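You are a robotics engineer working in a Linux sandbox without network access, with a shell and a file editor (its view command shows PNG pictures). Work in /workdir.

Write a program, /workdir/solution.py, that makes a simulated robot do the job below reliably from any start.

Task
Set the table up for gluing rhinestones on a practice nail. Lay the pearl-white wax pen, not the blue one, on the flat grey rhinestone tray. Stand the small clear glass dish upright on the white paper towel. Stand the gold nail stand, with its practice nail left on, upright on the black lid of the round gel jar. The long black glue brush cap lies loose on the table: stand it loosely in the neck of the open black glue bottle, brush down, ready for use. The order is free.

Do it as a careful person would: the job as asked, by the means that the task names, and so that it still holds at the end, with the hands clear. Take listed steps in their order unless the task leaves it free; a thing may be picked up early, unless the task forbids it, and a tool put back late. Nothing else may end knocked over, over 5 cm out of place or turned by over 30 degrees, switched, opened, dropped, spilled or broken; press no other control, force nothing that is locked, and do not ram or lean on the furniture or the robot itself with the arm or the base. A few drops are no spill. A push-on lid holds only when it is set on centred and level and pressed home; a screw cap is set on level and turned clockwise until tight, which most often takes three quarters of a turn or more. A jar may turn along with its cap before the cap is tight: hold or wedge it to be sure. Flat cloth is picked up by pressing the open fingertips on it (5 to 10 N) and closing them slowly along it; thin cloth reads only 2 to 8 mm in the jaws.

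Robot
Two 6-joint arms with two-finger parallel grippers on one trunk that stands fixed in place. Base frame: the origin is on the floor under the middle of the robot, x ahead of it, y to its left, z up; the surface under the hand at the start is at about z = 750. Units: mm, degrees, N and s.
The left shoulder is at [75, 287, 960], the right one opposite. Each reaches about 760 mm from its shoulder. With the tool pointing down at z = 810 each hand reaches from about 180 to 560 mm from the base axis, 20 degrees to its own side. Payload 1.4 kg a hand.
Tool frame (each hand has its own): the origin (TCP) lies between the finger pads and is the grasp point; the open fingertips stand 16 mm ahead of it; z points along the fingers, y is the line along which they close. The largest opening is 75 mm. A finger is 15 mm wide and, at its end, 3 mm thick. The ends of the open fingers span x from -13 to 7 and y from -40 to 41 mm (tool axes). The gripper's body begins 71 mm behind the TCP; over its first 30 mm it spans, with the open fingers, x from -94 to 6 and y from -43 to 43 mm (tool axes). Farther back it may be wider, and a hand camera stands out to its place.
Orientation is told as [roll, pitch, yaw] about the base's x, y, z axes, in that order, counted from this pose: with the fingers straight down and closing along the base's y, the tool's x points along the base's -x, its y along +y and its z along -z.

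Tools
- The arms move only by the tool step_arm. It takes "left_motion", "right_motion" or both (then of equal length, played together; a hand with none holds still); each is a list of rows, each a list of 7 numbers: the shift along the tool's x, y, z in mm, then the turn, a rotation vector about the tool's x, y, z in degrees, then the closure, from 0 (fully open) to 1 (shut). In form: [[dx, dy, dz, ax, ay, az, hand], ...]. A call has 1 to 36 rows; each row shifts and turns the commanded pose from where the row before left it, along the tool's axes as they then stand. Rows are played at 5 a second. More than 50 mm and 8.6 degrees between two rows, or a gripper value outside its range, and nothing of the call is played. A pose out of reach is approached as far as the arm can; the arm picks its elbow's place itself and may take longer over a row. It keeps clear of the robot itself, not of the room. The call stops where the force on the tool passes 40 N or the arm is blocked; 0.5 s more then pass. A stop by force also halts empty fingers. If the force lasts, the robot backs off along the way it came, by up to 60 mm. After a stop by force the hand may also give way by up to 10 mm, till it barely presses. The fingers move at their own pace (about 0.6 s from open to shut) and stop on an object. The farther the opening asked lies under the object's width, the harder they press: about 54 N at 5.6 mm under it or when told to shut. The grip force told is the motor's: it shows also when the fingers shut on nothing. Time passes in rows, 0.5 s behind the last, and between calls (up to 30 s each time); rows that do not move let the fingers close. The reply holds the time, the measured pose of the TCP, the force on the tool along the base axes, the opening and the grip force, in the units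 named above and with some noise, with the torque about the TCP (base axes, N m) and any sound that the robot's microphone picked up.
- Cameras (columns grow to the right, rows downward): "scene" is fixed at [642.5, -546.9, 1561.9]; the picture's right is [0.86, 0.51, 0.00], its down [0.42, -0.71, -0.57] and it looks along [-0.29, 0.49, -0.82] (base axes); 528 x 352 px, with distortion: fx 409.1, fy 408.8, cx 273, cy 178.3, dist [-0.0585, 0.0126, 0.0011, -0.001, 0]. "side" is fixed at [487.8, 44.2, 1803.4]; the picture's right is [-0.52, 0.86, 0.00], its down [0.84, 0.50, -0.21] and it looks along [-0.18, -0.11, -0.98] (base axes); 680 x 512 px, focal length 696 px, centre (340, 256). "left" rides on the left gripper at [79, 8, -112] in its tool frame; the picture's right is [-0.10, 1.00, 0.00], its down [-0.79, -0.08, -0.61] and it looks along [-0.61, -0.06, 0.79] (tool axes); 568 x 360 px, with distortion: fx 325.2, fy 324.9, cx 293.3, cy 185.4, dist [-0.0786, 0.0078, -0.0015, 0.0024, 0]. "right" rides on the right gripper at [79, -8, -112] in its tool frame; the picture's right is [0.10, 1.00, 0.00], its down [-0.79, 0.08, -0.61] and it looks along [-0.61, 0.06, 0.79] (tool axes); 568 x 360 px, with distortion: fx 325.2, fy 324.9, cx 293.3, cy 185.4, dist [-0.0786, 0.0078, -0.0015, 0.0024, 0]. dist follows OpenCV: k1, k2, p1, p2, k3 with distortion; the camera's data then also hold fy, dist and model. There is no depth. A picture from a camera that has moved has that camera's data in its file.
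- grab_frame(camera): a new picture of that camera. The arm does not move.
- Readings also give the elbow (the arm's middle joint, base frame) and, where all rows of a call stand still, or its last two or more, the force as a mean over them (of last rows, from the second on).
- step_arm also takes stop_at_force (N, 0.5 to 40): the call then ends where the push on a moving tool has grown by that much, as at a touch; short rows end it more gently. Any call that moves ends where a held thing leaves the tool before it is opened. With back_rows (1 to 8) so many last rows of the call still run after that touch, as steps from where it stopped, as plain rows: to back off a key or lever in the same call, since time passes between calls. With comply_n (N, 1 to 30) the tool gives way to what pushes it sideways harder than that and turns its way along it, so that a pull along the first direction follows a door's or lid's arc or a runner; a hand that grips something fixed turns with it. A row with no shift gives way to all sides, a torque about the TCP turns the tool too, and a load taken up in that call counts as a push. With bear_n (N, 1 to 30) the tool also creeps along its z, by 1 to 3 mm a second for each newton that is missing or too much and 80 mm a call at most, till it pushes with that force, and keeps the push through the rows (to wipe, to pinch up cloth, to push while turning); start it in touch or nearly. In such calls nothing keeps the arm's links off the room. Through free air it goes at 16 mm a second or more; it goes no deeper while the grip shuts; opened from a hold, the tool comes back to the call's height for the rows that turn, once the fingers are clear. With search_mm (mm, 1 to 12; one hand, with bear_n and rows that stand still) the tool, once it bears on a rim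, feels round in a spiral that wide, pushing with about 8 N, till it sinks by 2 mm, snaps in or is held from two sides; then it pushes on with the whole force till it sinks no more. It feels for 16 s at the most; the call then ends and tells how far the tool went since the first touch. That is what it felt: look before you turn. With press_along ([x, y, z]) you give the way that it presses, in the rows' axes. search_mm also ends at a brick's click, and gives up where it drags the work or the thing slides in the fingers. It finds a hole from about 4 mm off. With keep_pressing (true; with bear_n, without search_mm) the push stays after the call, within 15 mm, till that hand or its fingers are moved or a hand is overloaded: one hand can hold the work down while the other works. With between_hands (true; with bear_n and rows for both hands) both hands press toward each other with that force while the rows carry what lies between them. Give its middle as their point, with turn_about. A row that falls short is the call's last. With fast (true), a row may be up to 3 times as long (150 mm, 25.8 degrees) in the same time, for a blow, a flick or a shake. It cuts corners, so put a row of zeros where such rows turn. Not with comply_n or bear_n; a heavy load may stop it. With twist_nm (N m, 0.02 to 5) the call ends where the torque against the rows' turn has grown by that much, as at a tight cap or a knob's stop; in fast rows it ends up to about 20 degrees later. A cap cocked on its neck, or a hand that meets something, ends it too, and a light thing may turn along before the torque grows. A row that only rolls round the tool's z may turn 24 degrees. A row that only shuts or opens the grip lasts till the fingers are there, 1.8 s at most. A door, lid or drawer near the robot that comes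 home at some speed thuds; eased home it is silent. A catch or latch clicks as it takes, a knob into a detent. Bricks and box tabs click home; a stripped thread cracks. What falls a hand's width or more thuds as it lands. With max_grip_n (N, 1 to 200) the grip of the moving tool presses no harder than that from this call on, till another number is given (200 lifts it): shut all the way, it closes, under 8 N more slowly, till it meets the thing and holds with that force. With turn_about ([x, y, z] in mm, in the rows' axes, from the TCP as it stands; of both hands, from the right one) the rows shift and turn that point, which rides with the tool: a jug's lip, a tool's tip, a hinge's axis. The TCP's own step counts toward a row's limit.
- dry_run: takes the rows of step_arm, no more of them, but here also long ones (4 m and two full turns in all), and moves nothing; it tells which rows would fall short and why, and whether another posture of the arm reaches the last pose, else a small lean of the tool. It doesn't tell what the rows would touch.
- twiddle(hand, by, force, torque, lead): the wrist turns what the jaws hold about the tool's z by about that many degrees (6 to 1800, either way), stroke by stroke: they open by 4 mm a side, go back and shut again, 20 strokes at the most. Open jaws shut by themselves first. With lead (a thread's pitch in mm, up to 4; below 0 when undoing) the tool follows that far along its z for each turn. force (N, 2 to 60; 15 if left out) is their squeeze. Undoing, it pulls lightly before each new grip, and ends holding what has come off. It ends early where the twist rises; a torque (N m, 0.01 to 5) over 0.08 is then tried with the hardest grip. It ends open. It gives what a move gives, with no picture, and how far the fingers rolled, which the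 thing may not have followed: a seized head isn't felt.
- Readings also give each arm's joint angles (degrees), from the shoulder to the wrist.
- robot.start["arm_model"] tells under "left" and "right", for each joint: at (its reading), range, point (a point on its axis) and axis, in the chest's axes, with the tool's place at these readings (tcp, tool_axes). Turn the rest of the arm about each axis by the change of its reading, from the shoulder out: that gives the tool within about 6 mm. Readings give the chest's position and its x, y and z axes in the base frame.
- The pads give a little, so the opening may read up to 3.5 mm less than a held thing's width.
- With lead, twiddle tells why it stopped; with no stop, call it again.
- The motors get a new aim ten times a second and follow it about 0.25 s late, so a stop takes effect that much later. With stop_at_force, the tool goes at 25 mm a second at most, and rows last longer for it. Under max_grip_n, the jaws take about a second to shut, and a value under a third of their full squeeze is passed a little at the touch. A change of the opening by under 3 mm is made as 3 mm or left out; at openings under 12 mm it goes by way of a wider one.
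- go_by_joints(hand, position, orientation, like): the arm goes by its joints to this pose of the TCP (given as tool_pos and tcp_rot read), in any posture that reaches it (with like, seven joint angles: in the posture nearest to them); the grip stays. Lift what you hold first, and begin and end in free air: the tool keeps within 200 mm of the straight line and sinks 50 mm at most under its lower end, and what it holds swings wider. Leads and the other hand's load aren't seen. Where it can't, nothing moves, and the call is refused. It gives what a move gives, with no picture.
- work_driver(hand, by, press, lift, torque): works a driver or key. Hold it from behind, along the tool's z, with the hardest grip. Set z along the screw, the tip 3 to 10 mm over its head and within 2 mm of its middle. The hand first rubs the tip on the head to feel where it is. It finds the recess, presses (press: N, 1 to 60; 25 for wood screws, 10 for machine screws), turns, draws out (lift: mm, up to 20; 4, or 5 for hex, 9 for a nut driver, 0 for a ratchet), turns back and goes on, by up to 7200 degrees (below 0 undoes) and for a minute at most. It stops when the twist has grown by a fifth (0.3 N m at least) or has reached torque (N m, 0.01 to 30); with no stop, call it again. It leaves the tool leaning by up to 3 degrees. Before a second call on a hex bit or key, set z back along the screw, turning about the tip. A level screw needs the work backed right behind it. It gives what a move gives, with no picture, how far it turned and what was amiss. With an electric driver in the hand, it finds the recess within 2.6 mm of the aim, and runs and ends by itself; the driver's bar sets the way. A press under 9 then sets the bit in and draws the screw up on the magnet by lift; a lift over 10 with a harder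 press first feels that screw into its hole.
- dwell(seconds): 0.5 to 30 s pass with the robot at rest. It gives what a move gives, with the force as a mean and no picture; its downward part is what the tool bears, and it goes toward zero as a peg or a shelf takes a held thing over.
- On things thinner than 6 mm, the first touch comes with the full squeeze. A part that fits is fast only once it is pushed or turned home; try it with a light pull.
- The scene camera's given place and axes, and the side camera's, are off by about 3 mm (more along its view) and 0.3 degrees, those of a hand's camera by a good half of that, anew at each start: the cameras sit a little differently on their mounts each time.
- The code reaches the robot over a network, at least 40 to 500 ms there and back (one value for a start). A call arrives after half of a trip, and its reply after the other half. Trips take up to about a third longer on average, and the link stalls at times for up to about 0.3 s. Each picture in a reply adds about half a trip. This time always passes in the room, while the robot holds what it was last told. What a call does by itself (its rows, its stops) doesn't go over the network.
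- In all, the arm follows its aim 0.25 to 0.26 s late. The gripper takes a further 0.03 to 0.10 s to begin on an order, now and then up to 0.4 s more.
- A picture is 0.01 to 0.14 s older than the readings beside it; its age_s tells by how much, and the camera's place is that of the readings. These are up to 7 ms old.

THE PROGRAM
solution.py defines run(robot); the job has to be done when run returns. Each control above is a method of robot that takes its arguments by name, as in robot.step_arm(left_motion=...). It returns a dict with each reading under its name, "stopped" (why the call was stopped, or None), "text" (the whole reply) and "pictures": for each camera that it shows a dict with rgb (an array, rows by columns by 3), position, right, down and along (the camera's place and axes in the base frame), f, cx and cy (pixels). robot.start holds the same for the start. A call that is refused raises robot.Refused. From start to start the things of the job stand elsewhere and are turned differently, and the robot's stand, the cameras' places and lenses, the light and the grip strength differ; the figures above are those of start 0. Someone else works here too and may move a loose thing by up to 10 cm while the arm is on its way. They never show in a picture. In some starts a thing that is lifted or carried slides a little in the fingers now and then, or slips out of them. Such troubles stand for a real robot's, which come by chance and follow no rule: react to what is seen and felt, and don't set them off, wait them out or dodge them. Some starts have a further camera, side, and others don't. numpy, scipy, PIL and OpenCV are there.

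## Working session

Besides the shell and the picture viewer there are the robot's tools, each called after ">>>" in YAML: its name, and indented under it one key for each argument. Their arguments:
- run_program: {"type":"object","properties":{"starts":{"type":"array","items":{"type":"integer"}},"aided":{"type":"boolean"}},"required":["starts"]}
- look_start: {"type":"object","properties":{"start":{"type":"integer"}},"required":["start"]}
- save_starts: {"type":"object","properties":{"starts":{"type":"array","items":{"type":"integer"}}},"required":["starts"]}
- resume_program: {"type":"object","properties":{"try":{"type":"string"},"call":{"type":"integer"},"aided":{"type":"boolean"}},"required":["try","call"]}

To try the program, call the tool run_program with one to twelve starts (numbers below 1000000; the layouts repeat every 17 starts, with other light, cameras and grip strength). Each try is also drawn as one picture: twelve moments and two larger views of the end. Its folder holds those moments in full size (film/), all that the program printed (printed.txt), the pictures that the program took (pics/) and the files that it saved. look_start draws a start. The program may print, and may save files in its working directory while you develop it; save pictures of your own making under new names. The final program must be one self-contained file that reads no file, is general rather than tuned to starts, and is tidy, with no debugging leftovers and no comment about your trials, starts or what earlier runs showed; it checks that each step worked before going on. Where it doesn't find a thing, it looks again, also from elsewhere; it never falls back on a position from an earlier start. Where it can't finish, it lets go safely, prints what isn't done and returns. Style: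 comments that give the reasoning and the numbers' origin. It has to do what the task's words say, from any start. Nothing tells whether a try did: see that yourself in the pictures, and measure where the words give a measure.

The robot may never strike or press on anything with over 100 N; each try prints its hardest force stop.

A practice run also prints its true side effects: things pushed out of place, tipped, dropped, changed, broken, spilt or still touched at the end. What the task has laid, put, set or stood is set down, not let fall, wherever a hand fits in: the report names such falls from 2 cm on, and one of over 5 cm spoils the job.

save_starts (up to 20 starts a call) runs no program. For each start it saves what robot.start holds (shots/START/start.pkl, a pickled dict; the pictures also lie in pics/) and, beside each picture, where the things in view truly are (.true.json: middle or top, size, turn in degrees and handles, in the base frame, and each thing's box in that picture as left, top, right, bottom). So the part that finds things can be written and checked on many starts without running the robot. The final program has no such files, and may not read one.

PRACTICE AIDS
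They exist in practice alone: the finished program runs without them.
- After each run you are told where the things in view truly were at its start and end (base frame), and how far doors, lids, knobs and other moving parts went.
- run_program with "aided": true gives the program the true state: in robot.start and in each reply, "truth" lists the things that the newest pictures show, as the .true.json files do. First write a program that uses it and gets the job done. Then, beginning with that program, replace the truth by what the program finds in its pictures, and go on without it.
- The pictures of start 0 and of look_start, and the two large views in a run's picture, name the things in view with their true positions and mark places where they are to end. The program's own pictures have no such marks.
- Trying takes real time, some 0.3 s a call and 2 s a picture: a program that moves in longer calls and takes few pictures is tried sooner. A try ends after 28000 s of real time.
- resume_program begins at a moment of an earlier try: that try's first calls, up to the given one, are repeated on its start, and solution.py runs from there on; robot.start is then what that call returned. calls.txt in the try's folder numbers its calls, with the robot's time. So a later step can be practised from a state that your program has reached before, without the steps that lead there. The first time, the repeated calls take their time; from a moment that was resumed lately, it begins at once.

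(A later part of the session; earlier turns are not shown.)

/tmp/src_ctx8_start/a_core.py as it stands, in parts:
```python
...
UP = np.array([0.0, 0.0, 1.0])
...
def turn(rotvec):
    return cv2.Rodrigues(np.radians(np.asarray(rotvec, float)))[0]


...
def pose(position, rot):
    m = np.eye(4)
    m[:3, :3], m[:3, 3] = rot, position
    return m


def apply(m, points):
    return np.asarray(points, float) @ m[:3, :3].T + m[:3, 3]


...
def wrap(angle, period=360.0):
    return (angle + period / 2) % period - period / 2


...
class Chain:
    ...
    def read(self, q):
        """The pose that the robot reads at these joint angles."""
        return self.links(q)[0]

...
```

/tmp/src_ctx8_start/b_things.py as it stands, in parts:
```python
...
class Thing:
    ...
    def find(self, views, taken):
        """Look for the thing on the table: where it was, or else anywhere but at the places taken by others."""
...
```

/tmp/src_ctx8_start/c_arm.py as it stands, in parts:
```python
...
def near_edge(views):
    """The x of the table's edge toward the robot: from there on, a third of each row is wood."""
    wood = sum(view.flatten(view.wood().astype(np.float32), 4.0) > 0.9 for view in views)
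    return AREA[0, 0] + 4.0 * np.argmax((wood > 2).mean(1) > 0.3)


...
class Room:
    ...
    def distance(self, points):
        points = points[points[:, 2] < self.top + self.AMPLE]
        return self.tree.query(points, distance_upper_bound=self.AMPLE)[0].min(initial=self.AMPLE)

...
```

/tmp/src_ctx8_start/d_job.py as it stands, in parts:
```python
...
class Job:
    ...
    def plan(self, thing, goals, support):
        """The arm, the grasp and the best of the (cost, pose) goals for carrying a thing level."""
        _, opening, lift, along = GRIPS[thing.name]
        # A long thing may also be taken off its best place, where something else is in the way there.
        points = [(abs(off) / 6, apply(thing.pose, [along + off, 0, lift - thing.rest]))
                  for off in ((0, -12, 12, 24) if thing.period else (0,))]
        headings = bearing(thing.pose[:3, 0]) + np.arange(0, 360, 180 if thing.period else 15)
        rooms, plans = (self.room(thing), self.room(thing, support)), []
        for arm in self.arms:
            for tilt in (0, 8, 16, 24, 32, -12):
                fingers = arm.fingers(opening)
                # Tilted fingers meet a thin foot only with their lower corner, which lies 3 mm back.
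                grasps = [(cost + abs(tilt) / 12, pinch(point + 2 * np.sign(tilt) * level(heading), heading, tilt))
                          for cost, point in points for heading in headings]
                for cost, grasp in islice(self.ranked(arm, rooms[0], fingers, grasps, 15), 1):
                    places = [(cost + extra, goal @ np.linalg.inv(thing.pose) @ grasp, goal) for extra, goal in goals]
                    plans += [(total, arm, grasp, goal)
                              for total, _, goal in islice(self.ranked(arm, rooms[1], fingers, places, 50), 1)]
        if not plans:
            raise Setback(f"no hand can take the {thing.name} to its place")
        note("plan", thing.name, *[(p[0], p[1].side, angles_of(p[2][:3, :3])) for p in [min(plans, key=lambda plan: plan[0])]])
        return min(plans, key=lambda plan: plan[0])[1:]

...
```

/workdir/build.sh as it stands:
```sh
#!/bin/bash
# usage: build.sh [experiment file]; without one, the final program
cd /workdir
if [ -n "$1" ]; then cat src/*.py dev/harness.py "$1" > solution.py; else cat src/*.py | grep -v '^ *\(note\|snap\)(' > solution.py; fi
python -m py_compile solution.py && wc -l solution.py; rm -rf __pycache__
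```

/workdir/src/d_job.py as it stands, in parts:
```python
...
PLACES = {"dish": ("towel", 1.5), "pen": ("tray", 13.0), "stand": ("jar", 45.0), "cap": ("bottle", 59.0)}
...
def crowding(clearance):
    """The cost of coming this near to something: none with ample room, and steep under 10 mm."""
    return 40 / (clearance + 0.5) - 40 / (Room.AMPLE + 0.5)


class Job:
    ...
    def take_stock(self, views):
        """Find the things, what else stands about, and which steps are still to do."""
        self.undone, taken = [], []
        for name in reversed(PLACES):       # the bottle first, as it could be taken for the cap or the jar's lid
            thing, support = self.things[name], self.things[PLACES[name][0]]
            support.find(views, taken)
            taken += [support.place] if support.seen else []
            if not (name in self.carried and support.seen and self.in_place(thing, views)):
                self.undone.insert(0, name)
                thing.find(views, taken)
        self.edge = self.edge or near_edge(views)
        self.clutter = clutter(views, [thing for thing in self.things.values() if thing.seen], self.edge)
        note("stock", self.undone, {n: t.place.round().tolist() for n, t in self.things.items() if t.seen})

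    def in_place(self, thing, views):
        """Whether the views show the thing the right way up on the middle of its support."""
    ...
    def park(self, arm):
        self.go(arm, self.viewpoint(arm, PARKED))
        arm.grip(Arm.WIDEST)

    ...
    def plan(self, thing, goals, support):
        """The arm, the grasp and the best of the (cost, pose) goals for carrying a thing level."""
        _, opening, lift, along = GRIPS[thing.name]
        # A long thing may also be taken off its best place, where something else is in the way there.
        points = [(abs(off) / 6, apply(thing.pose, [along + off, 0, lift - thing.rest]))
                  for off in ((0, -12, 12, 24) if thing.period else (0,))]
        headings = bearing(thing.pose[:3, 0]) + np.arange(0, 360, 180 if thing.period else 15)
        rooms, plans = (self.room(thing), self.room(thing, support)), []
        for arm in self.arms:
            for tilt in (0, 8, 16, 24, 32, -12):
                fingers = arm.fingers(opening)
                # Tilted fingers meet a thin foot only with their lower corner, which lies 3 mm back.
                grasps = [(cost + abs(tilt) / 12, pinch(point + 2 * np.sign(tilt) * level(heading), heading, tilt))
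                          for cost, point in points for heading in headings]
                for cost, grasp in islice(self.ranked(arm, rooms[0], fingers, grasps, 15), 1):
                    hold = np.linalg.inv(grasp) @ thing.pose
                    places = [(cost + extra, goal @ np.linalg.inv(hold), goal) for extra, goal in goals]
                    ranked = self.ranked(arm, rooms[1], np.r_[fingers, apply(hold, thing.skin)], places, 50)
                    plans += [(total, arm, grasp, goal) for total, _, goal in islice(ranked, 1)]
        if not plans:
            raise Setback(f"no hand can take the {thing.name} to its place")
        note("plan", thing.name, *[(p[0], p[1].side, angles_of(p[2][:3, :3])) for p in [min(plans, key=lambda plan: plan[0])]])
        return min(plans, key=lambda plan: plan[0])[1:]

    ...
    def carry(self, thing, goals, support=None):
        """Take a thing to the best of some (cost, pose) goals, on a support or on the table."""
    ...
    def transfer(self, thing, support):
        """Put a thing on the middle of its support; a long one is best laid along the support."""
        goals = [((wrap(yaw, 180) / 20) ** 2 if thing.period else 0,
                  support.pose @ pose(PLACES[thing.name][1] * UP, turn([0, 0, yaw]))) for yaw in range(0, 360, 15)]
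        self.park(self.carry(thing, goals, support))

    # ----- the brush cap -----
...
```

```bash
cd /workdir; python - <<'E'
p='src/d_job.py'; s=open(p).read()
s=s.replace('''                    hold = np.linalg.inv(grasp) @ thing.pose
                    places = [(cost + extra, goal @ np.linalg.inv(hold), goal) for extra, goal in goals]
                    ranked = self.ranked(arm, rooms[1], np.r_[fingers, apply(hold, thing.skin)], places, 50)
                    plans += [(total, arm, grasp, goal) for total, _, goal in islice(ranked, 1)]
''','''                    places = [(cost + extra, goal @ np.linalg.inv(thing.pose) @ grasp, goal) for extra, goal in goals]
                    plans += [(total, arm, grasp, goal)
                              for total, _, goal in islice(self.ranked(arm, rooms[1], fingers, places, 50), 1)]
''')
s=s.replace('''        """Put a thing on the middle of its support; a long one is best laid along the support."""
        goals = [((wrap(yaw, 180) / 20) ** 2 if thing.period else 0,
                  support.pose @ pose(PLACES[thing.name][1] * UP, turn([0, 0, yaw]))) for yaw in range(0, 360, 15)]
        self.park(self.carry(thing, goals, support))
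''','''        """Put a thing on the middle of its support; a long one best lies along it, with room for its ends."""
        goals, room = [], self.room(thing, support)
        for yaw in range(0, 360, 15):
            goal = support.pose @ pose(PLACES[thing.name][1] * UP, turn([0, 0, yaw]))
            cost = (wrap(yaw, 180) / 20) ** 2 + min(crowding(room.distance(apply(goal, thing.skin))) / 2, 5)
            goals.append((cost if thing.period else 0, goal))
        self.park(self.carry(thing, goals, support))
''')
open(p,'w').write(s)
E
diff -r /tmp/src_ctx8_start src; ./build.sh; sed -n 120,455p src/a_core.py
```

```text
diff -r /tmp/src_ctx8_start/d_job.py src/d_job.py
15c15
< PLACES = {"pen": ("tray", 13.0), "dish": ("towel", 1.5), "stand": ("jar", 45.0), "cap": ("bottle", 59.0)}
---
> PLACES = {"dish": ("towel", 1.5), "pen": ("tray", 13.0), "stand": ("jar", 45.0), "cap": ("bottle", 59.0)}
254,255c254,255
<         if not thing.period:    # the jaws may have squeezed a round thing a little along them
<             thing.confirm([self.look(arm)], thing.pose)
---
>         # The jaws have centred it, and they may have squeezed a round thing a little along them as well.
>         measured = not thing.period and thing.confirm([self.look(arm)], thing.pose)
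257c257
<         arm.hold[1, 3] = 0      # the jaws have centred it
---
>         arm.hold[1, 3] *= measured
289,291c289,294
<         """Put a thing on the middle of its support; a long one is best laid along the support."""
<         goals = [((wrap(yaw, 180) / 20) ** 2 if thing.period else 0,
<                   support.pose @ pose(PLACES[thing.name][1] * UP, turn([0, 0, yaw]))) for yaw in range(0, 360, 15)]
---
>         """Put a thing on the middle of its support; a long one best lies along it, with room for its ends."""
>         goals, room = [], self.room(thing, support)
>         for yaw in range(0, 360, 15):
>             goal = support.pose @ pose(PLACES[thing.name][1] * UP, turn([0, 0, yaw]))
>             cost = (wrap(yaw, 180) / 20) ** 2 + min(crowding(room.distance(apply(goal, thing.skin))) / 2, 5)
>             goals.append((cost if thing.period else 0, goal))
354c357
<         freedom = np.c_[[0.7 * side, 1.5 * np.cross(side, UP), 5 * UP], np.zeros((3, 3))]
---
>         freedom = np.c_[[2 * side, 2 * np.cross(side, UP), 5 * UP], np.zeros((3, 3))]
411c414,415
<         from where it happens to be right.
---
>         from where it happens to be right. If it keeps meeting the rim even so, the measurement
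>         is biased, and the aim moves outward along a sunflower spiral, which covers the ground evenly.
413c417,418
<         for _ in range(90):
---
>         touches = 0
>         for _ in range(130):
415a421
>             goal[:3, 3] += 0.35 * np.sqrt(max(touches - 2, 0)) * level(137.5 * touches)
422a429
>                 touches += 1
1483 solution.py
    MEAN = np.r_[0, 0.7, 0, 0, 0, 0, 0, 0, -3, 0, 0, -2, 0, -1.15, 0, 0, 0, -0.5, 0, -0.5, -1, -0.9, 0]
    SPREAD = np.r_[0.7, 0.7, 0.7, 4, 3, 3, [25] * 3, [2] * 3, [0.3] * 2, [0.3] * 3, [0.4] * 6]

    def __init__(self, start, side):
        model = start["arm_model"][side]
        chest = pose(start["chest position"], np.transpose(start["chest axes"]))
        self.home = np.array(model["at"])[JOINTS]
        self.points = apply(chest, np.array(model["point"])[JOINTS])
        self.axes = unit(np.array(model["axis"])[JOINTS] @ chest[:3, :3].T)
        axes = Rotation.from_matrix(np.transpose(model["tool_axes"])).as_matrix()
        self.tool = chest @ pose(model["tcp"], axes)
        # Stay off the stops by more than the joints' lag, and well off the stretched elbow.
        self.low, self.high = np.array(model["range"])[JOINTS].T + [[5, 5, 25, 5, 8, 6], [-5, -5, -15, -5, -8, -6]]
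        self.error = self.MEAN.copy()
        self.information = np.diag(self.SPREAD ** -2.0)

    def links(self, q):
        """The tool's pose, and a point and the axis of each joint."""
        m, points, axes = np.eye(4), [], []
        for point, axis, angle in zip(self.points, self.axes, q - self.home):
            points.append(apply(m, point))
            axes.append(m[:3, :3] @ axis)
            rot = turn(axis * angle)
            m = m @ pose(point - rot @ point, rot)
        return m @ self.tool, np.array(points), np.array(axes)

    def read(self, q):
        """The pose that the robot reads at these joint angles."""
        return self.links(q)[0]

    def true(self, q, error=None):
        """The pose that the tool truly has at these readings."""
        e = self.error if error is None else error
        m = self.read(q + e[:6] + e[17:] * (q - self.home) / 100) @ pose(e[9:12], turn(e[14:17]))
        base, lean = self.points[0], turn([e[12], e[13], 0])
        return pose(base - lean @ base + e[6:9], lean) @ m

    def sensitivity(self, q, mount):
        """How the pose of something mounted on the tool changes with each error (6 rows)."""
        here = self.true(q) @ mount
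        steps = 0.01 * np.eye(len(self.error))
        return np.transpose([gap(self.true(q, self.error + s) @ mount, here) for s in steps]) / 0.01

    def solve(self, goal, q, forward=None, bounded=True):
        """Joint readings, found from q on, that put the tool at goal; and the miss in mm."""
        forward = forward or self.true
        weight = np.array([1, 1, 1, 3, 3, 3.0])     # a degree counts as 3 mm
        for _ in range(40):
            miss = gap(goal, forward(q)) * weight
            tool, points, axes = self.links(q)
            jacobian = np.vstack([np.radians(np.cross(axes, tool[:3, 3] - points)).T, axes.T])
            jacobian *= weight[:, None]
            step = np.linalg.solve(jacobian.T @ jacobian + 0.01 * np.eye(6), jacobian.T @ miss)
            new = q + step * min(1.0, 20 / (np.abs(step).max() + 1e-9))
            new = np.clip(new, self.low, self.high) if bounded else new
            q, moved = new, np.abs(new - q).max()
            if moved < 0.005:
                break
        return q, np.linalg.norm(miss)


# ---------------------------------------------------------------------------------------------
# Pictures.
# ---------------------------------------------------------------------------------------------

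# Outline of the finger on the +y side, in tool axes with y counted from its gripping face: two
# convex pieces (slim tip, thick root), measured from the hand cameras' pictures.
FINGER = [np.array([[6, 0, 16.5], [6, 3, 16.5], [-3, 0, 16.5], [-3, 3, 16.5],
                    [6, 0, -10], [6, 8, -10], [-27, 0, -10], [-27, 8, -10]]),
          np.array([[6, 0, -10], [6, 8, -10], [-27, 0, -10], [-27, 8, -10], [6, 3, -50], [6, 25, -50],
                    [6, 3, -68], [6, 26, -68], [-70, 0, -68], [-70, 26, -68]])]
RAIL = box((-60, 7), (-45, 45), (-80, -59))
# The gripper's body and the wrist behind it, the camera's housing and the bracket that carries it.
HOUSING = [box((-94, 6), (-45, 45), (-190, -71)), box((57, 103), (-30, 30), (-138, -92)),
           box((6, 57), (-18, 18), (-138, -105))]


def finger_pieces(opening):
    return [(piece + [0, opening / 2, 0]) * [1, side, 1] for side in (-1, 1) for piece in FINGER]


def sample(image, uv):
    """Bilinear look-up at any array of pixel positions; NaN outside the picture."""
    flat = np.clip(uv.reshape(-1, 2), -9, 9999).astype(np.float32)
    count = len(flat)
    flat = np.pad(flat, ((0, -count % 1024), (0, 0))).reshape(-1, 1024, 2)
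    values = cv2.remap(image, flat, None, cv2.INTER_LINEAR, borderValue=(np.nan,) * 4)
    return values.reshape(-1, *image.shape[2:])[:count].reshape(uv.shape[:-1] + image.shape[2:])


class View:
    """An undistorted hand-camera picture with the camera's pose (x right, y down, z ahead)."""

    BORDER = 16     # pixels added all round, to hold the corners that undistorting pushes out

    def __init__(self, picture, side, q, opening, mount, tool):
        self.side, self.q, self.opening, self.mount = side, q, opening, mount
        self.pose = tool @ mount
        given = np.array([[picture["f"], 0, picture["cx"]],
                          [0, picture.get("fy", picture["f"]), picture["cy"]], [0, 0, 1.0]])
        self.lens = given + self.BORDER * np.array([[0, 0, 1], [0, 0, 1], [0, 0, 0]])
        size = tuple(np.array(picture["rgb"].shape[1::-1]) + 2 * self.BORDER)
        distortion = np.array(picture.get("dist", np.zeros(5)), float)
        maps = cv2.initUndistortRectifyMap(given, distortion, None, self.lens, size, cv2.CV_32FC1)
        self.rgb = cv2.remap(picture["rgb"], *maps, cv2.INTER_CUBIC, borderMode=cv2.BORDER_REPLICATE)
        self.clear = cv2.remap(np.ones(picture["rgb"].shape[:2], np.uint8), *maps, cv2.INTER_NEAREST) > 0
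        self.clear = self.without(tool, finger_pieces(opening) + [RAIL]).clear
        self.cache = {}

    @property
    def eye(self):
        return self.pose[:3, 3]

    @property
    def tool(self):
        return self.pose @ np.linalg.inv(self.mount)

    def project(self, points):
        local = (np.asarray(points, float) - self.eye) @ self.pose[:3, :3]
        return (local / np.maximum(local[..., 2:], 1.0)) @ self.lens[:2].T

    def rays(self, uv):
        return np.c_[uv, np.ones(len(uv))] @ np.linalg.inv(self.lens).T @ self.pose[:3, :3].T

    def without(self, at, pieces, margin=3):
        """A copy that leaves out what these convex pieces cover at that pose, and a margin in pixels."""
        view, mask = copy.copy(self), np.zeros(self.clear.shape, np.uint8)
        for piece in pieces:
            hull = cv2.convexHull(np.clip(self.project(apply(at, piece)), -5000, 5000).round().astype(np.int32))
            cv2.polylines(cv2.fillConvexPoly(mask, hull, 1), [hull], True, 1, 2 * margin)
        view.clear, view.cache = self.clear & (mask == 0), {}
        return view

    def wood(self):
        """Pixels with the orange-brown of the table, under any of the cameras' colour casts."""
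        r, g, b = cv2.split(cv2.GaussianBlur(self.rgb.astype(np.float32), (0, 0), 1.0) + 1)
        return (self.clear & (g > 0.5 * r) & (g < 0.92 * r) & (b > 0.36 * g) & (b < 0.88 * g)
                & (r > 50) & (g < 235))

    def flatten(self, image, pitch, height=TABLE, border=0.0):
        """The image as it falls on a level plane: rows run along x and columns along y of AREA."""
        corner = np.r_[AREA[0], height] - self.eye
        grid = self.lens @ self.pose[:3, :3].T @ np.transpose([[0, pitch, 0], [pitch, 0, 0], corner])
        rows, columns = ((AREA[1] - AREA[0]) / pitch).astype(int)
        flat = cv2.warpPerspective(image, grid, (columns, rows), borderValue=(border,) * 4,
                                   flags=cv2.INTER_LINEAR | cv2.WARP_INVERSE_MAP)
        behind = np.add.outer(np.arange(rows) * grid[2, 1], np.arange(columns) * grid[2, 0]) < 1 - grid[2, 2]
        flat[behind] = border
        return flat


# ---------------------------------------------------------------------------------------------
# The table's wood grain as the reference for the cameras' true poses.
# ---------------------------------------------------------------------------------------------

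AREA = np.array([[150.0, -580.0], [760.0, 620.0]])      # all of the table that the hands can reach


def grain(view):
    """The view's wood grain on a 1 mm grid with its contrast evened out, and a weight for each cell."""
    bright = np.log(view.rgb[..., 1].astype(np.float32) + 0.5 * view.rgb[..., 0] + 10).astype(np.float32)
    wood = cv2.erode(view.wood().astype(np.float32), np.ones((3, 3)))
    x, y = (np.arange(AREA[0, k], AREA[1, k], dtype=np.float32) - view.eye[k] for k in (0, 1))
    height = view.eye[2] - TABLE
    pixel = (np.add.outer(x * x, y * y) + height ** 2) / (height * view.lens[0, 0])     # its length, mm
    mask = ((view.flatten(wood, 1.0) > 0.99) & (pixel < 2.6)).astype(np.float32)

    def smooth(image, sigma):
        return cv2.GaussianBlur(image * mask, (0, 0), sigma) / (cv2.GaussianBlur(mask, (0, 0), sigma) + 1e-4)

    flat = view.flatten(bright, 1.0)
    band = smooth(flat, 1.0) - smooth(flat, 5.0)        # drops pixel noise, and shadows and sheen
    band *= mask / np.sqrt(smooth(band * band, 4.0) + 0.008 ** 2)
    return band, (mask / np.maximum(pixel, 0.8) ** 2).astype(np.float32)


def match_grain(a, b, reach):
    """Places (n x 2 x 2) of 40 mm patches of grain a and where they lie, within reach, in grain b."""
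    half, pairs = 20, []
    edge = half + reach
    cover = np.minimum(*(cv2.blur((g[1] > 0).astype(np.float32), (2 * half, 2 * half)) for g in (a, b)))
    for i, j in np.argwhere(cover[edge:-edge:half, edge:-edge:half] > 0.5) * half + edge:
        patch = np.s_[i - half:i + half, j - half:j + half]
        fit = cv2.matchTemplate(b[0][i - edge:i + edge, j - edge:j + edge], a[0][patch], cv2.TM_CCORR_NORMED)
        u, v = np.unravel_index(fit.argmax(), fit.shape)
        if fit[u, v] < 0.35 or min(u, v) == 0 or max(u, v) == 2 * reach:
            continue
        s = fit[u - 1:u + 2, v - 1:v + 2]               # a parabola through the peak refines it
        mixed = (s[0, 0] + s[2, 2] - s[0, 2] - s[2, 0]) / 4
        bend = -np.array([[s[0, 1] + s[2, 1] - 2 * s[1, 1], mixed], [mixed, s[1, 0] + s[1, 2] - 2 * s[1, 1]]])
        if np.linalg.eigvalsh(bend)[0] > 1e-3:
            fine = np.linalg.solve(bend, [(s[2, 1] - s[0, 1]) / 2, (s[1, 2] - s[1, 0]) / 2])
            place = AREA[0] + [i - half, j - half] + np.argwhere(a[1][patch] > 0).mean(0)
            pairs.append([place, place + [u - reach, v - reach] + np.clip(fine, -1, 1)])
    pairs = np.array(pairs, np.float32).reshape(-1, 2, 2)
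    if len(pairs) < 8:
        return pairs[:0]
    agree = cv2.findHomography(pairs[:, 0], pairs[:, 1], cv2.RANSAC, 2.0)[1].ravel() > 0
    return pairs[agree] if agree.sum() >= max(8, 0.3 * len(pairs)) else pairs[:0]


def sight_lines(camera, places):
    """Places on the table as directions in the camera's own axes, which a new pose doesn't change."""
    return (np.c_[places, np.full(len(places), TABLE)] - camera[:3, 3]) @ camera[:3, :3]


def footfalls(view, lines):
    """Where sight lines meet the table."""
    rays = lines @ view.pose[:3, :3].T
    return view.eye[:2] + rays[:, :2] * (TABLE - view.eye[2]) / rays[:, 2:]


def slides(view, places):
    """How the footfalls at these places move with a nudge of the camera (n x 2 x 6)."""
    rays = np.c_[places, np.full(len(places), TABLE)] - view.eye
    moves = np.concatenate([np.broadcast_to(np.eye(3), (len(rays), 3, 3)),
                            np.radians(np.cross(np.eye(3), rays[:, None]))], 1)
    return (moves[..., :2] - moves[..., 2:] * (rays[:, :2] / rays[:, 2:])[:, None]).transpose(0, 2, 1)


class TableMap:
    """Builds a map of the grain from a survey, then locates each new picture on it."""

    MATCH = 0.7                                         # scatter of a patch match, mm
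    PLAY = np.array([0.6, 0.6, 0.5, 0.1, 0.1, 0.12])    # what the error model leaves open, mm and degrees

    def __init__(self, chains):
        self.chains, self.views, self.ties = chains, [], {}
        self.total = self.weight = 0

    def add(self, view):
        """Take a survey picture in: tie it to the earlier ones and adjust them all."""
        self.views.append(view)
        self.tie(len(self.views) - 1, 20)
        self.adjust()

    def grain_of(self, index):
        view = self.views[index]
        if np.abs(gap(view.pose, view.cache.get("drawn at", np.eye(4)))).max() > 0.3:
            view.cache.update({"grain": grain(view), "drawn at": view.pose})
        return view.cache["grain"]

    def tie(self, i, reach):
        """Match picture i with the five others that share the most table with it."""
        masks = [view.flatten(view.wood().astype(np.float32), 8.0) for view in self.views]
        shared = [(masks[i] * mask).sum() * (j != i) for j, mask in enumerate(masks)]
        for j in np.argsort(shared)[::-1][:min(5, len(shared) - 1)]:
            pairs = match_grain(self.grain_of(i), self.grain_of(j), reach)
            self.ties.pop((j, i), None)
            if len(pairs):
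                self.ties[i, j] = [sight_lines(self.views[k].cache["drawn at"], pairs[:, n])
                                   for n, k in enumerate((i, j))]

    def adjust(self):
        """Bundle adjustment of the survey's camera poses together with both arms' errors."""
        count, size = len(self.views), len(Chain.SPREAD)
        at = {side: 6 * count + k * size + np.arange(size) for k, side in enumerate(self.chains)}
        for scale in (8, 3, 1, 1, 1):                   # outliers are shut out step by step
            normal = np.zeros((6 * count + 2 * size,) * 2)
            pull = np.zeros(len(normal))

            def observe(index, jacobian, miss, weight):
                jacobian = jacobian * weight[:, None]
                normal[np.ix_(index, index)] += jacobian.T @ jacobian
                pull[index] -= jacobian.T @ (miss * weight)

            for (i, j), lines in self.ties.items():
                a, b = footfalls(self.views[i], lines[0]), footfalls(self.views[j], lines[1])
                # Both slides are taken at one place, or shrinking the whole scene would seem to help.
                da, db = (slides(self.views[k], (a + b) / 2) for k in (i, j))
                weight = 1 / np.hypot(scale * self.MATCH, np.linalg.norm(a - b, axis=1))
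                observe(np.r_[6 * i:6 * i + 6, 6 * j:6 * j + 6], np.dstack([da, -db]).reshape(-1, 12),
                        (a - b).ravel(), np.repeat(weight, 2))
            for i, view in enumerate(self.views):
                chain = self.chains[view.side]
                observe(np.r_[6 * i:6 * i + 6, at[view.side]],
                        np.c_[np.eye(6), -chain.sensitivity(view.q, view.mount)],
                        gap(view.pose, chain.true(view.q) @ view.mount), 1 / self.PLAY)
            for side, chain in self.chains.items():
                observe(at[side], np.eye(size), chain.error - Chain.MEAN, 1 / Chain.SPREAD)
                # The fingertips lie within some millimetres of their reading: that anchors the map.
                observe(at[side], chain.sensitivity(chain.home, np.eye(4))[:3],
                        gap(chain.true(chain.home), chain.read(chain.home))[:3], np.full(3, 1 / 4))
            covariance = np.linalg.inv(normal)
            step = covariance @ pull
            for i, view in enumerate(self.views):
                view.pose = nudged(view.pose, step[6 * i:6 * i + 6])
            for side, chain in self.chains.items():
                chain.error = chain.error + step[at[side]]
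                chain.information = np.linalg.inv(covariance[np.ix_(at[side], at[side])])

    def finish(self):
        """Match all survey pictures once more at their adjusted poses, and fuse them into the map."""
        self.ties = {}
        for i in range(len(self.views)):
            self.tie(i, 8)
        self.adjust()
        tied = {k for pair in self.ties for k in pair}
        self.views = [view for k, view in enumerate(self.views) if k in tied]
        for view in self.views:
            view.cache.clear()
            self.draw(grain(view))

    def draw(self, piece):
        self.total, self.weight = self.total + piece[0] * piece[1], self.weight + piece[1]

    def locate(self, view):
        """Refine a new picture's pose on the map and learn from it. Tells whether that worked."""
        chain, assumed = self.chains[view.side], view.pose
        expected = chain.true(view.q) @ view.mount
        known = self.total / (self.weight + 1e-3), self.weight
        sensitivity = chain.sensitivity(view.q, view.mount)
        spread = sensitivity @ np.linalg.solve(chain.information, sensitivity.T)
        prior = np.linalg.inv(spread + np.diag((2 * self.PLAY) ** 2))
        for reach in (12, 4):
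            piece = grain(view)
            pairs = match_grain(piece, known, reach)
            if not len(pairs):
                view.pose = assumed
                return False
            lines = sight_lines(view.pose, pairs[:, 0])
            for scale in (4, 2, 1, 1):
                miss = footfalls(view, lines) - pairs[:, 1]
                weight = np.repeat(1 / np.hypot(scale * self.MATCH, np.linalg.norm(miss, axis=1)), 2)
                jacobian = slides(view, pairs[:, 1]).reshape(-1, 6) * weight[:, None]
                seen = jacobian.T @ jacobian
                pull = jacobian.T @ (miss.ravel() * weight) + prior @ gap(view.pose, expected)
                view.pose = nudged(view.pose, -np.linalg.solve(seen + prior, pull))
            if np.median(np.linalg.norm(pairs[:, 0] - pairs[:, 1], axis=1)) < 1.0:
                break
        trust = np.linalg.inv(np.linalg.inv(seen + 1e-3 * np.eye(6)) + np.diag(self.PLAY ** 2))
        chain.information = chain.information + sensitivity.T @ trust @ sensitivity
        chain.error = chain.error + np.linalg.solve(chain.information,
                                                    sensitivity.T @ trust @ gap(view.pose, expected))
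        self.draw(grain(view))
        return True
```

```bash
cd /workdir; python - <<'E'
p='src/d_job.py'; s=open(p).read()
old=s[s.index("        self.undone, taken = [], []\n"):s.index("        self.edge = self.edge or near_edge(views)")]
new='''        self.undone, taken = [], []
        for name in ("bottle", "jar", "towel", "tray"):     # the bottle could pass for the jar, the towel for the tray
            support = self.things[name]
            support.find(views, taken)
            taken += [support.place] if support.seen else []
        for name, (onto, _) in PLACES.items():
            thing = self.things[name]
            if not (name in self.carried and self.things[onto].seen and self.in_place(thing, views)):
                self.undone.append(name)
                thing.find(views, taken)
'''
s=s.replace(old,new)
open(p,'w').write(s)
E
cat dev/t_stock.py; cat dev/off.py; ls runs; nproc
```

```text
exec(open('/workdir/dev/off.py').read())
import io,contextlib,re
from multiprocessing import Pool
def one(run):
  with contextlib.redirect_stdout(io.StringIO()) as f:
    job,D=replay(run[5:]); T=job.things
    pos=[toview(d) for d in D['snaps'][-18:]]; neg=[toview(d) for d in D['survey']]; del D
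    job.carried=set(PLACES)
    for t in T.values(): t.seen=True
    job.take_stock(pos); print('|')
    for t in T.values(): t.seen=False
    job.take_stock(neg)
  t=re.sub(r'\[[-0-9., ]*\]','',f.getvalue()); t=re.sub(r"\{.*\}",lambda m:str(m.group(0).count(':')),t)
  keep=[l for l in t.split('\n') if 'in place' in l or 'stock' in l or '|' in l or 'candidate dish' in l]
  return run[-2:]+re.sub(r'\s+',' ',' '.join(keep)).replace('candidate dish','?').replace('in place ','').replace("'",'').replace('[pen, dish, stand, cap]','all')
with Pool(2) as p:
    for t in p.imap(one,sorted(glob.glob('runs/01[78]_start*'))): print(t,flush=True)
# offline job from a stored survey
exec(open('/workdir/dev/load.py').read())
for f in sorted(glob.glob('src/d_*.py')): exec(compile(open(f).read(),f,'exec'))
POS=pickle.load(open('dev/poses.pkl','rb'))
def note(*a): print('   ',*[f"{x:.2f}" if isinstance(x,float) else x for x in a])
def snap(*a,**k): pass
class Fake:
    def __init__(s,start): s.start=start
def offline(run):
    D=pickle.load(open(run+'/log.pkl','rb')); job=Job(Fake(D['start']))
    for a in job.arms: a.chain.error=D['errors'][a.side]
    for n,t in job.things.items(): t.pose=POS[run][n][0]
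    f=run+'/clutter.npy'
    V=[toview(d) for d in D['survey']]; job.edge=near_edge(V)
    if not os.path.exists(f): np.save(f,clutter(V,job.things.values(),job.edge))
    job.clutter=np.load(f)
    return job
def replay(run,snap=-1):
    D=pickle.load(open(f'runs/{run}/log.pkl','rb')); job=Job(Fake(D['start']))
    for a in job.arms: a.chain.error=D['errors'][a.side]
    for n,t in job.things.items(): t.pose=D['snaps'][snap]['poses'][n]
    job.clutter=D['clutter']; job.edge=near_edge([toview(d) for d in D['survey']]); return job,D
def nearest(t,views,at,n=4): return sorted(views,key=lambda v:np.linalg.norm(v.eye-at[:3,3])/(t.shown(v,at)+0.01)**2)[:n]
002_start0
003_start6
004_start1
004_start11
004_start6
005_start6
006_start0
006_start11
007_start18
007_start19
007_start20
007_start21
007_start22
007_start23
007_start24
007_start25
007_start26
008_start17
008_start27
008_start28
008_start29
008_start30
008_start31
008_start32
008_start33
009_start18
009_start19
010_start17
010_start18
010_start22
010_start28
011_start17
011_start18
011_start22
011_start28
012_start19
012_start20
012_start21
012_start32
013_start19
013_start20
014_start19
014_start21
014_start22
014_start28
015_start22
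016_start34
016_start35
016_start36
016_start37
016_start38
016_start39
017_start40
017_start41
017_start42
017_start43
017_start44
017_start45
017_start46
017_start47
017_start48
017_start49
017_start50
017_start55
018_start56
018_start57
018_start58
018_start59
018_start60
018_start61
018_start62
019_start56
019_start59
019_start61
019_start62
019_start63
019_start69
020_start1000
020_start1001
020_start1002
020_start1003
020_start1004
020_start1005
021_start1000
021_start1001
2
```

```bash
cd /workdir; time python dev/t_stock.py 2>&1 | cut -c1-260; ./build.sh; awk 'length>120' solution.py
```

```text
40 dish 5.20 pen 0.66 stand 0.78 cap 0.36 stock 8 | dish 0.80 ? 0.40 ? 0.11 ? 0.13 pen 0.01 stand 0.00 cap -0.13 stock [dish, pen, stand, cap] 8
41 dish 6.77 pen 0.64 stand 0.78 cap 0.26 stock 8 | dish 0.72 ? 0.36 ? 0.11 ? 0.05 pen 0.02 stand 0.00 cap -0.13 stock [dish, pen, stand, cap] 8
42 dish 4.85 pen 0.64 stand 0.72 cap 0.34 stock 8 | dish 0.88 ? 0.36 ? 0.11 ? 0.12 pen 0.04 stand 0.00 cap -0.09 stock [dish, pen, stand, cap] 8
43 dish 7.53 pen 0.51 stand 0.69 cap 0.42 stock 8 | dish 0.71 ? 0.33 ? 0.09 ? 0.07 pen 0.02 stand 0.00 cap -0.10 stock [dish, pen, stand, cap] 8
44 dish 6.78 pen 0.69 stand 0.81 cap 0.34 stock 8 | dish 0.75 ? 0.46 ? 0.14 ? 0.09 pen 0.03 stand 0.00 cap -0.09 stock [dish, pen, stand, cap] 8
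45 dish 5.73 pen 0.61 stand 0.63 cap 0.41 stock 8 | dish 0.75 ? 0.42 ? 0.10 ? 0.15 pen 0.04 stand 0.00 cap -0.07 stock [dish, pen, stand, cap] 8
46 dish 6.47 pen 0.71 stand 0.79 cap 0.35 stock 8 | dish 0.78 ? 0.47 ? 0.12 ? 0.10 pen 0.04 stand 0.00 cap -0.12 stock [dish, pen, stand, cap] 8
47 dish 5.29 pen 0.63 stand 0.80 cap 0.28 stock 8 | dish 0.89 ? 0.48 ? 0.13 ? 0.11 pen 0.01 stand 0.00 cap -0.06 stock [dish, pen, stand, cap] 8
48 dish 3.52 pen 0.62 stand 0.71 cap 0.41 stock 8 | dish 0.98 ? 0.39 ? 0.13 ? 0.12 pen 0.03 stand 0.00 cap -0.11 stock [dish, pen, stand, cap] 8
49 dish 3.64 pen 0.59 stand 0.67 cap 0.34 stock 8 | dish 0.96 ? 0.39 ? 0.05 ? 0.07 pen 0.04 stand 0.00 cap -0.11 stock [dish, pen, stand, cap] 8
50 dish 3.55 pen 0.69 stand 0.80 cap 0.34 stock 8 | dish 0.96 ? 0.44 ? 0.15 ? 0.10 pen 0.03 stand 0.00 cap -0.10 stock [dish, pen, stand, cap] 8
multiprocessing.pool.RemoteTraceback: 
"""
Traceback (most recent call last):
  File "/workdir/dev/t_stock.py", line 10, in one
    job.take_stock(pos); print('|')
    ~~~~~~~~~~~~~~^^^^^
  File "src/d_job.py", line 105, in take_stock
    support.find(views, taken)
    ~~~~~~~~~~~~^^^^^^^^^^^^^^
  File "src/b_things.py", line 233, in find
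    if self.seen and self.confirm(views, self.resting(*self.place[:2], bearing(self.pose[:3, 0]))):
                                                       ^^^^^^^^^^
  File "src/b_things.py", line 84, in place
    return self.pose[:3, 3]
           ~~~~~~~~~^^^^^^^
TypeError: 'NoneType' object is not subscriptable
"""

The above exception was the direct cause of the following exception:

Traceback (most recent call last):
  File "/workdir/dev/t_stock.py", line 17, in <module>
    for t in p.imap(one,sorted(glob.glob('runs/01[78]_start*'))): print(t,flush=True)
             ~~~~~~^^^^^^^^^^^^^^^^^^^^^^^^^^^^^^^^^^^^^^^^^^^^^
TypeError: 'NoneType' object is not subscriptable
1485 solution.py
real	2m22.304s
user	4m36.555s
sys	0m3.061s
```

```bash
cd /workdir; cp solution.py /tmp/final_v2.py; df -h /workdir | tail -1; du -sh runs
```

```text
/dev/vda        252G   12G   70G  14% /
9.3G	runs
```

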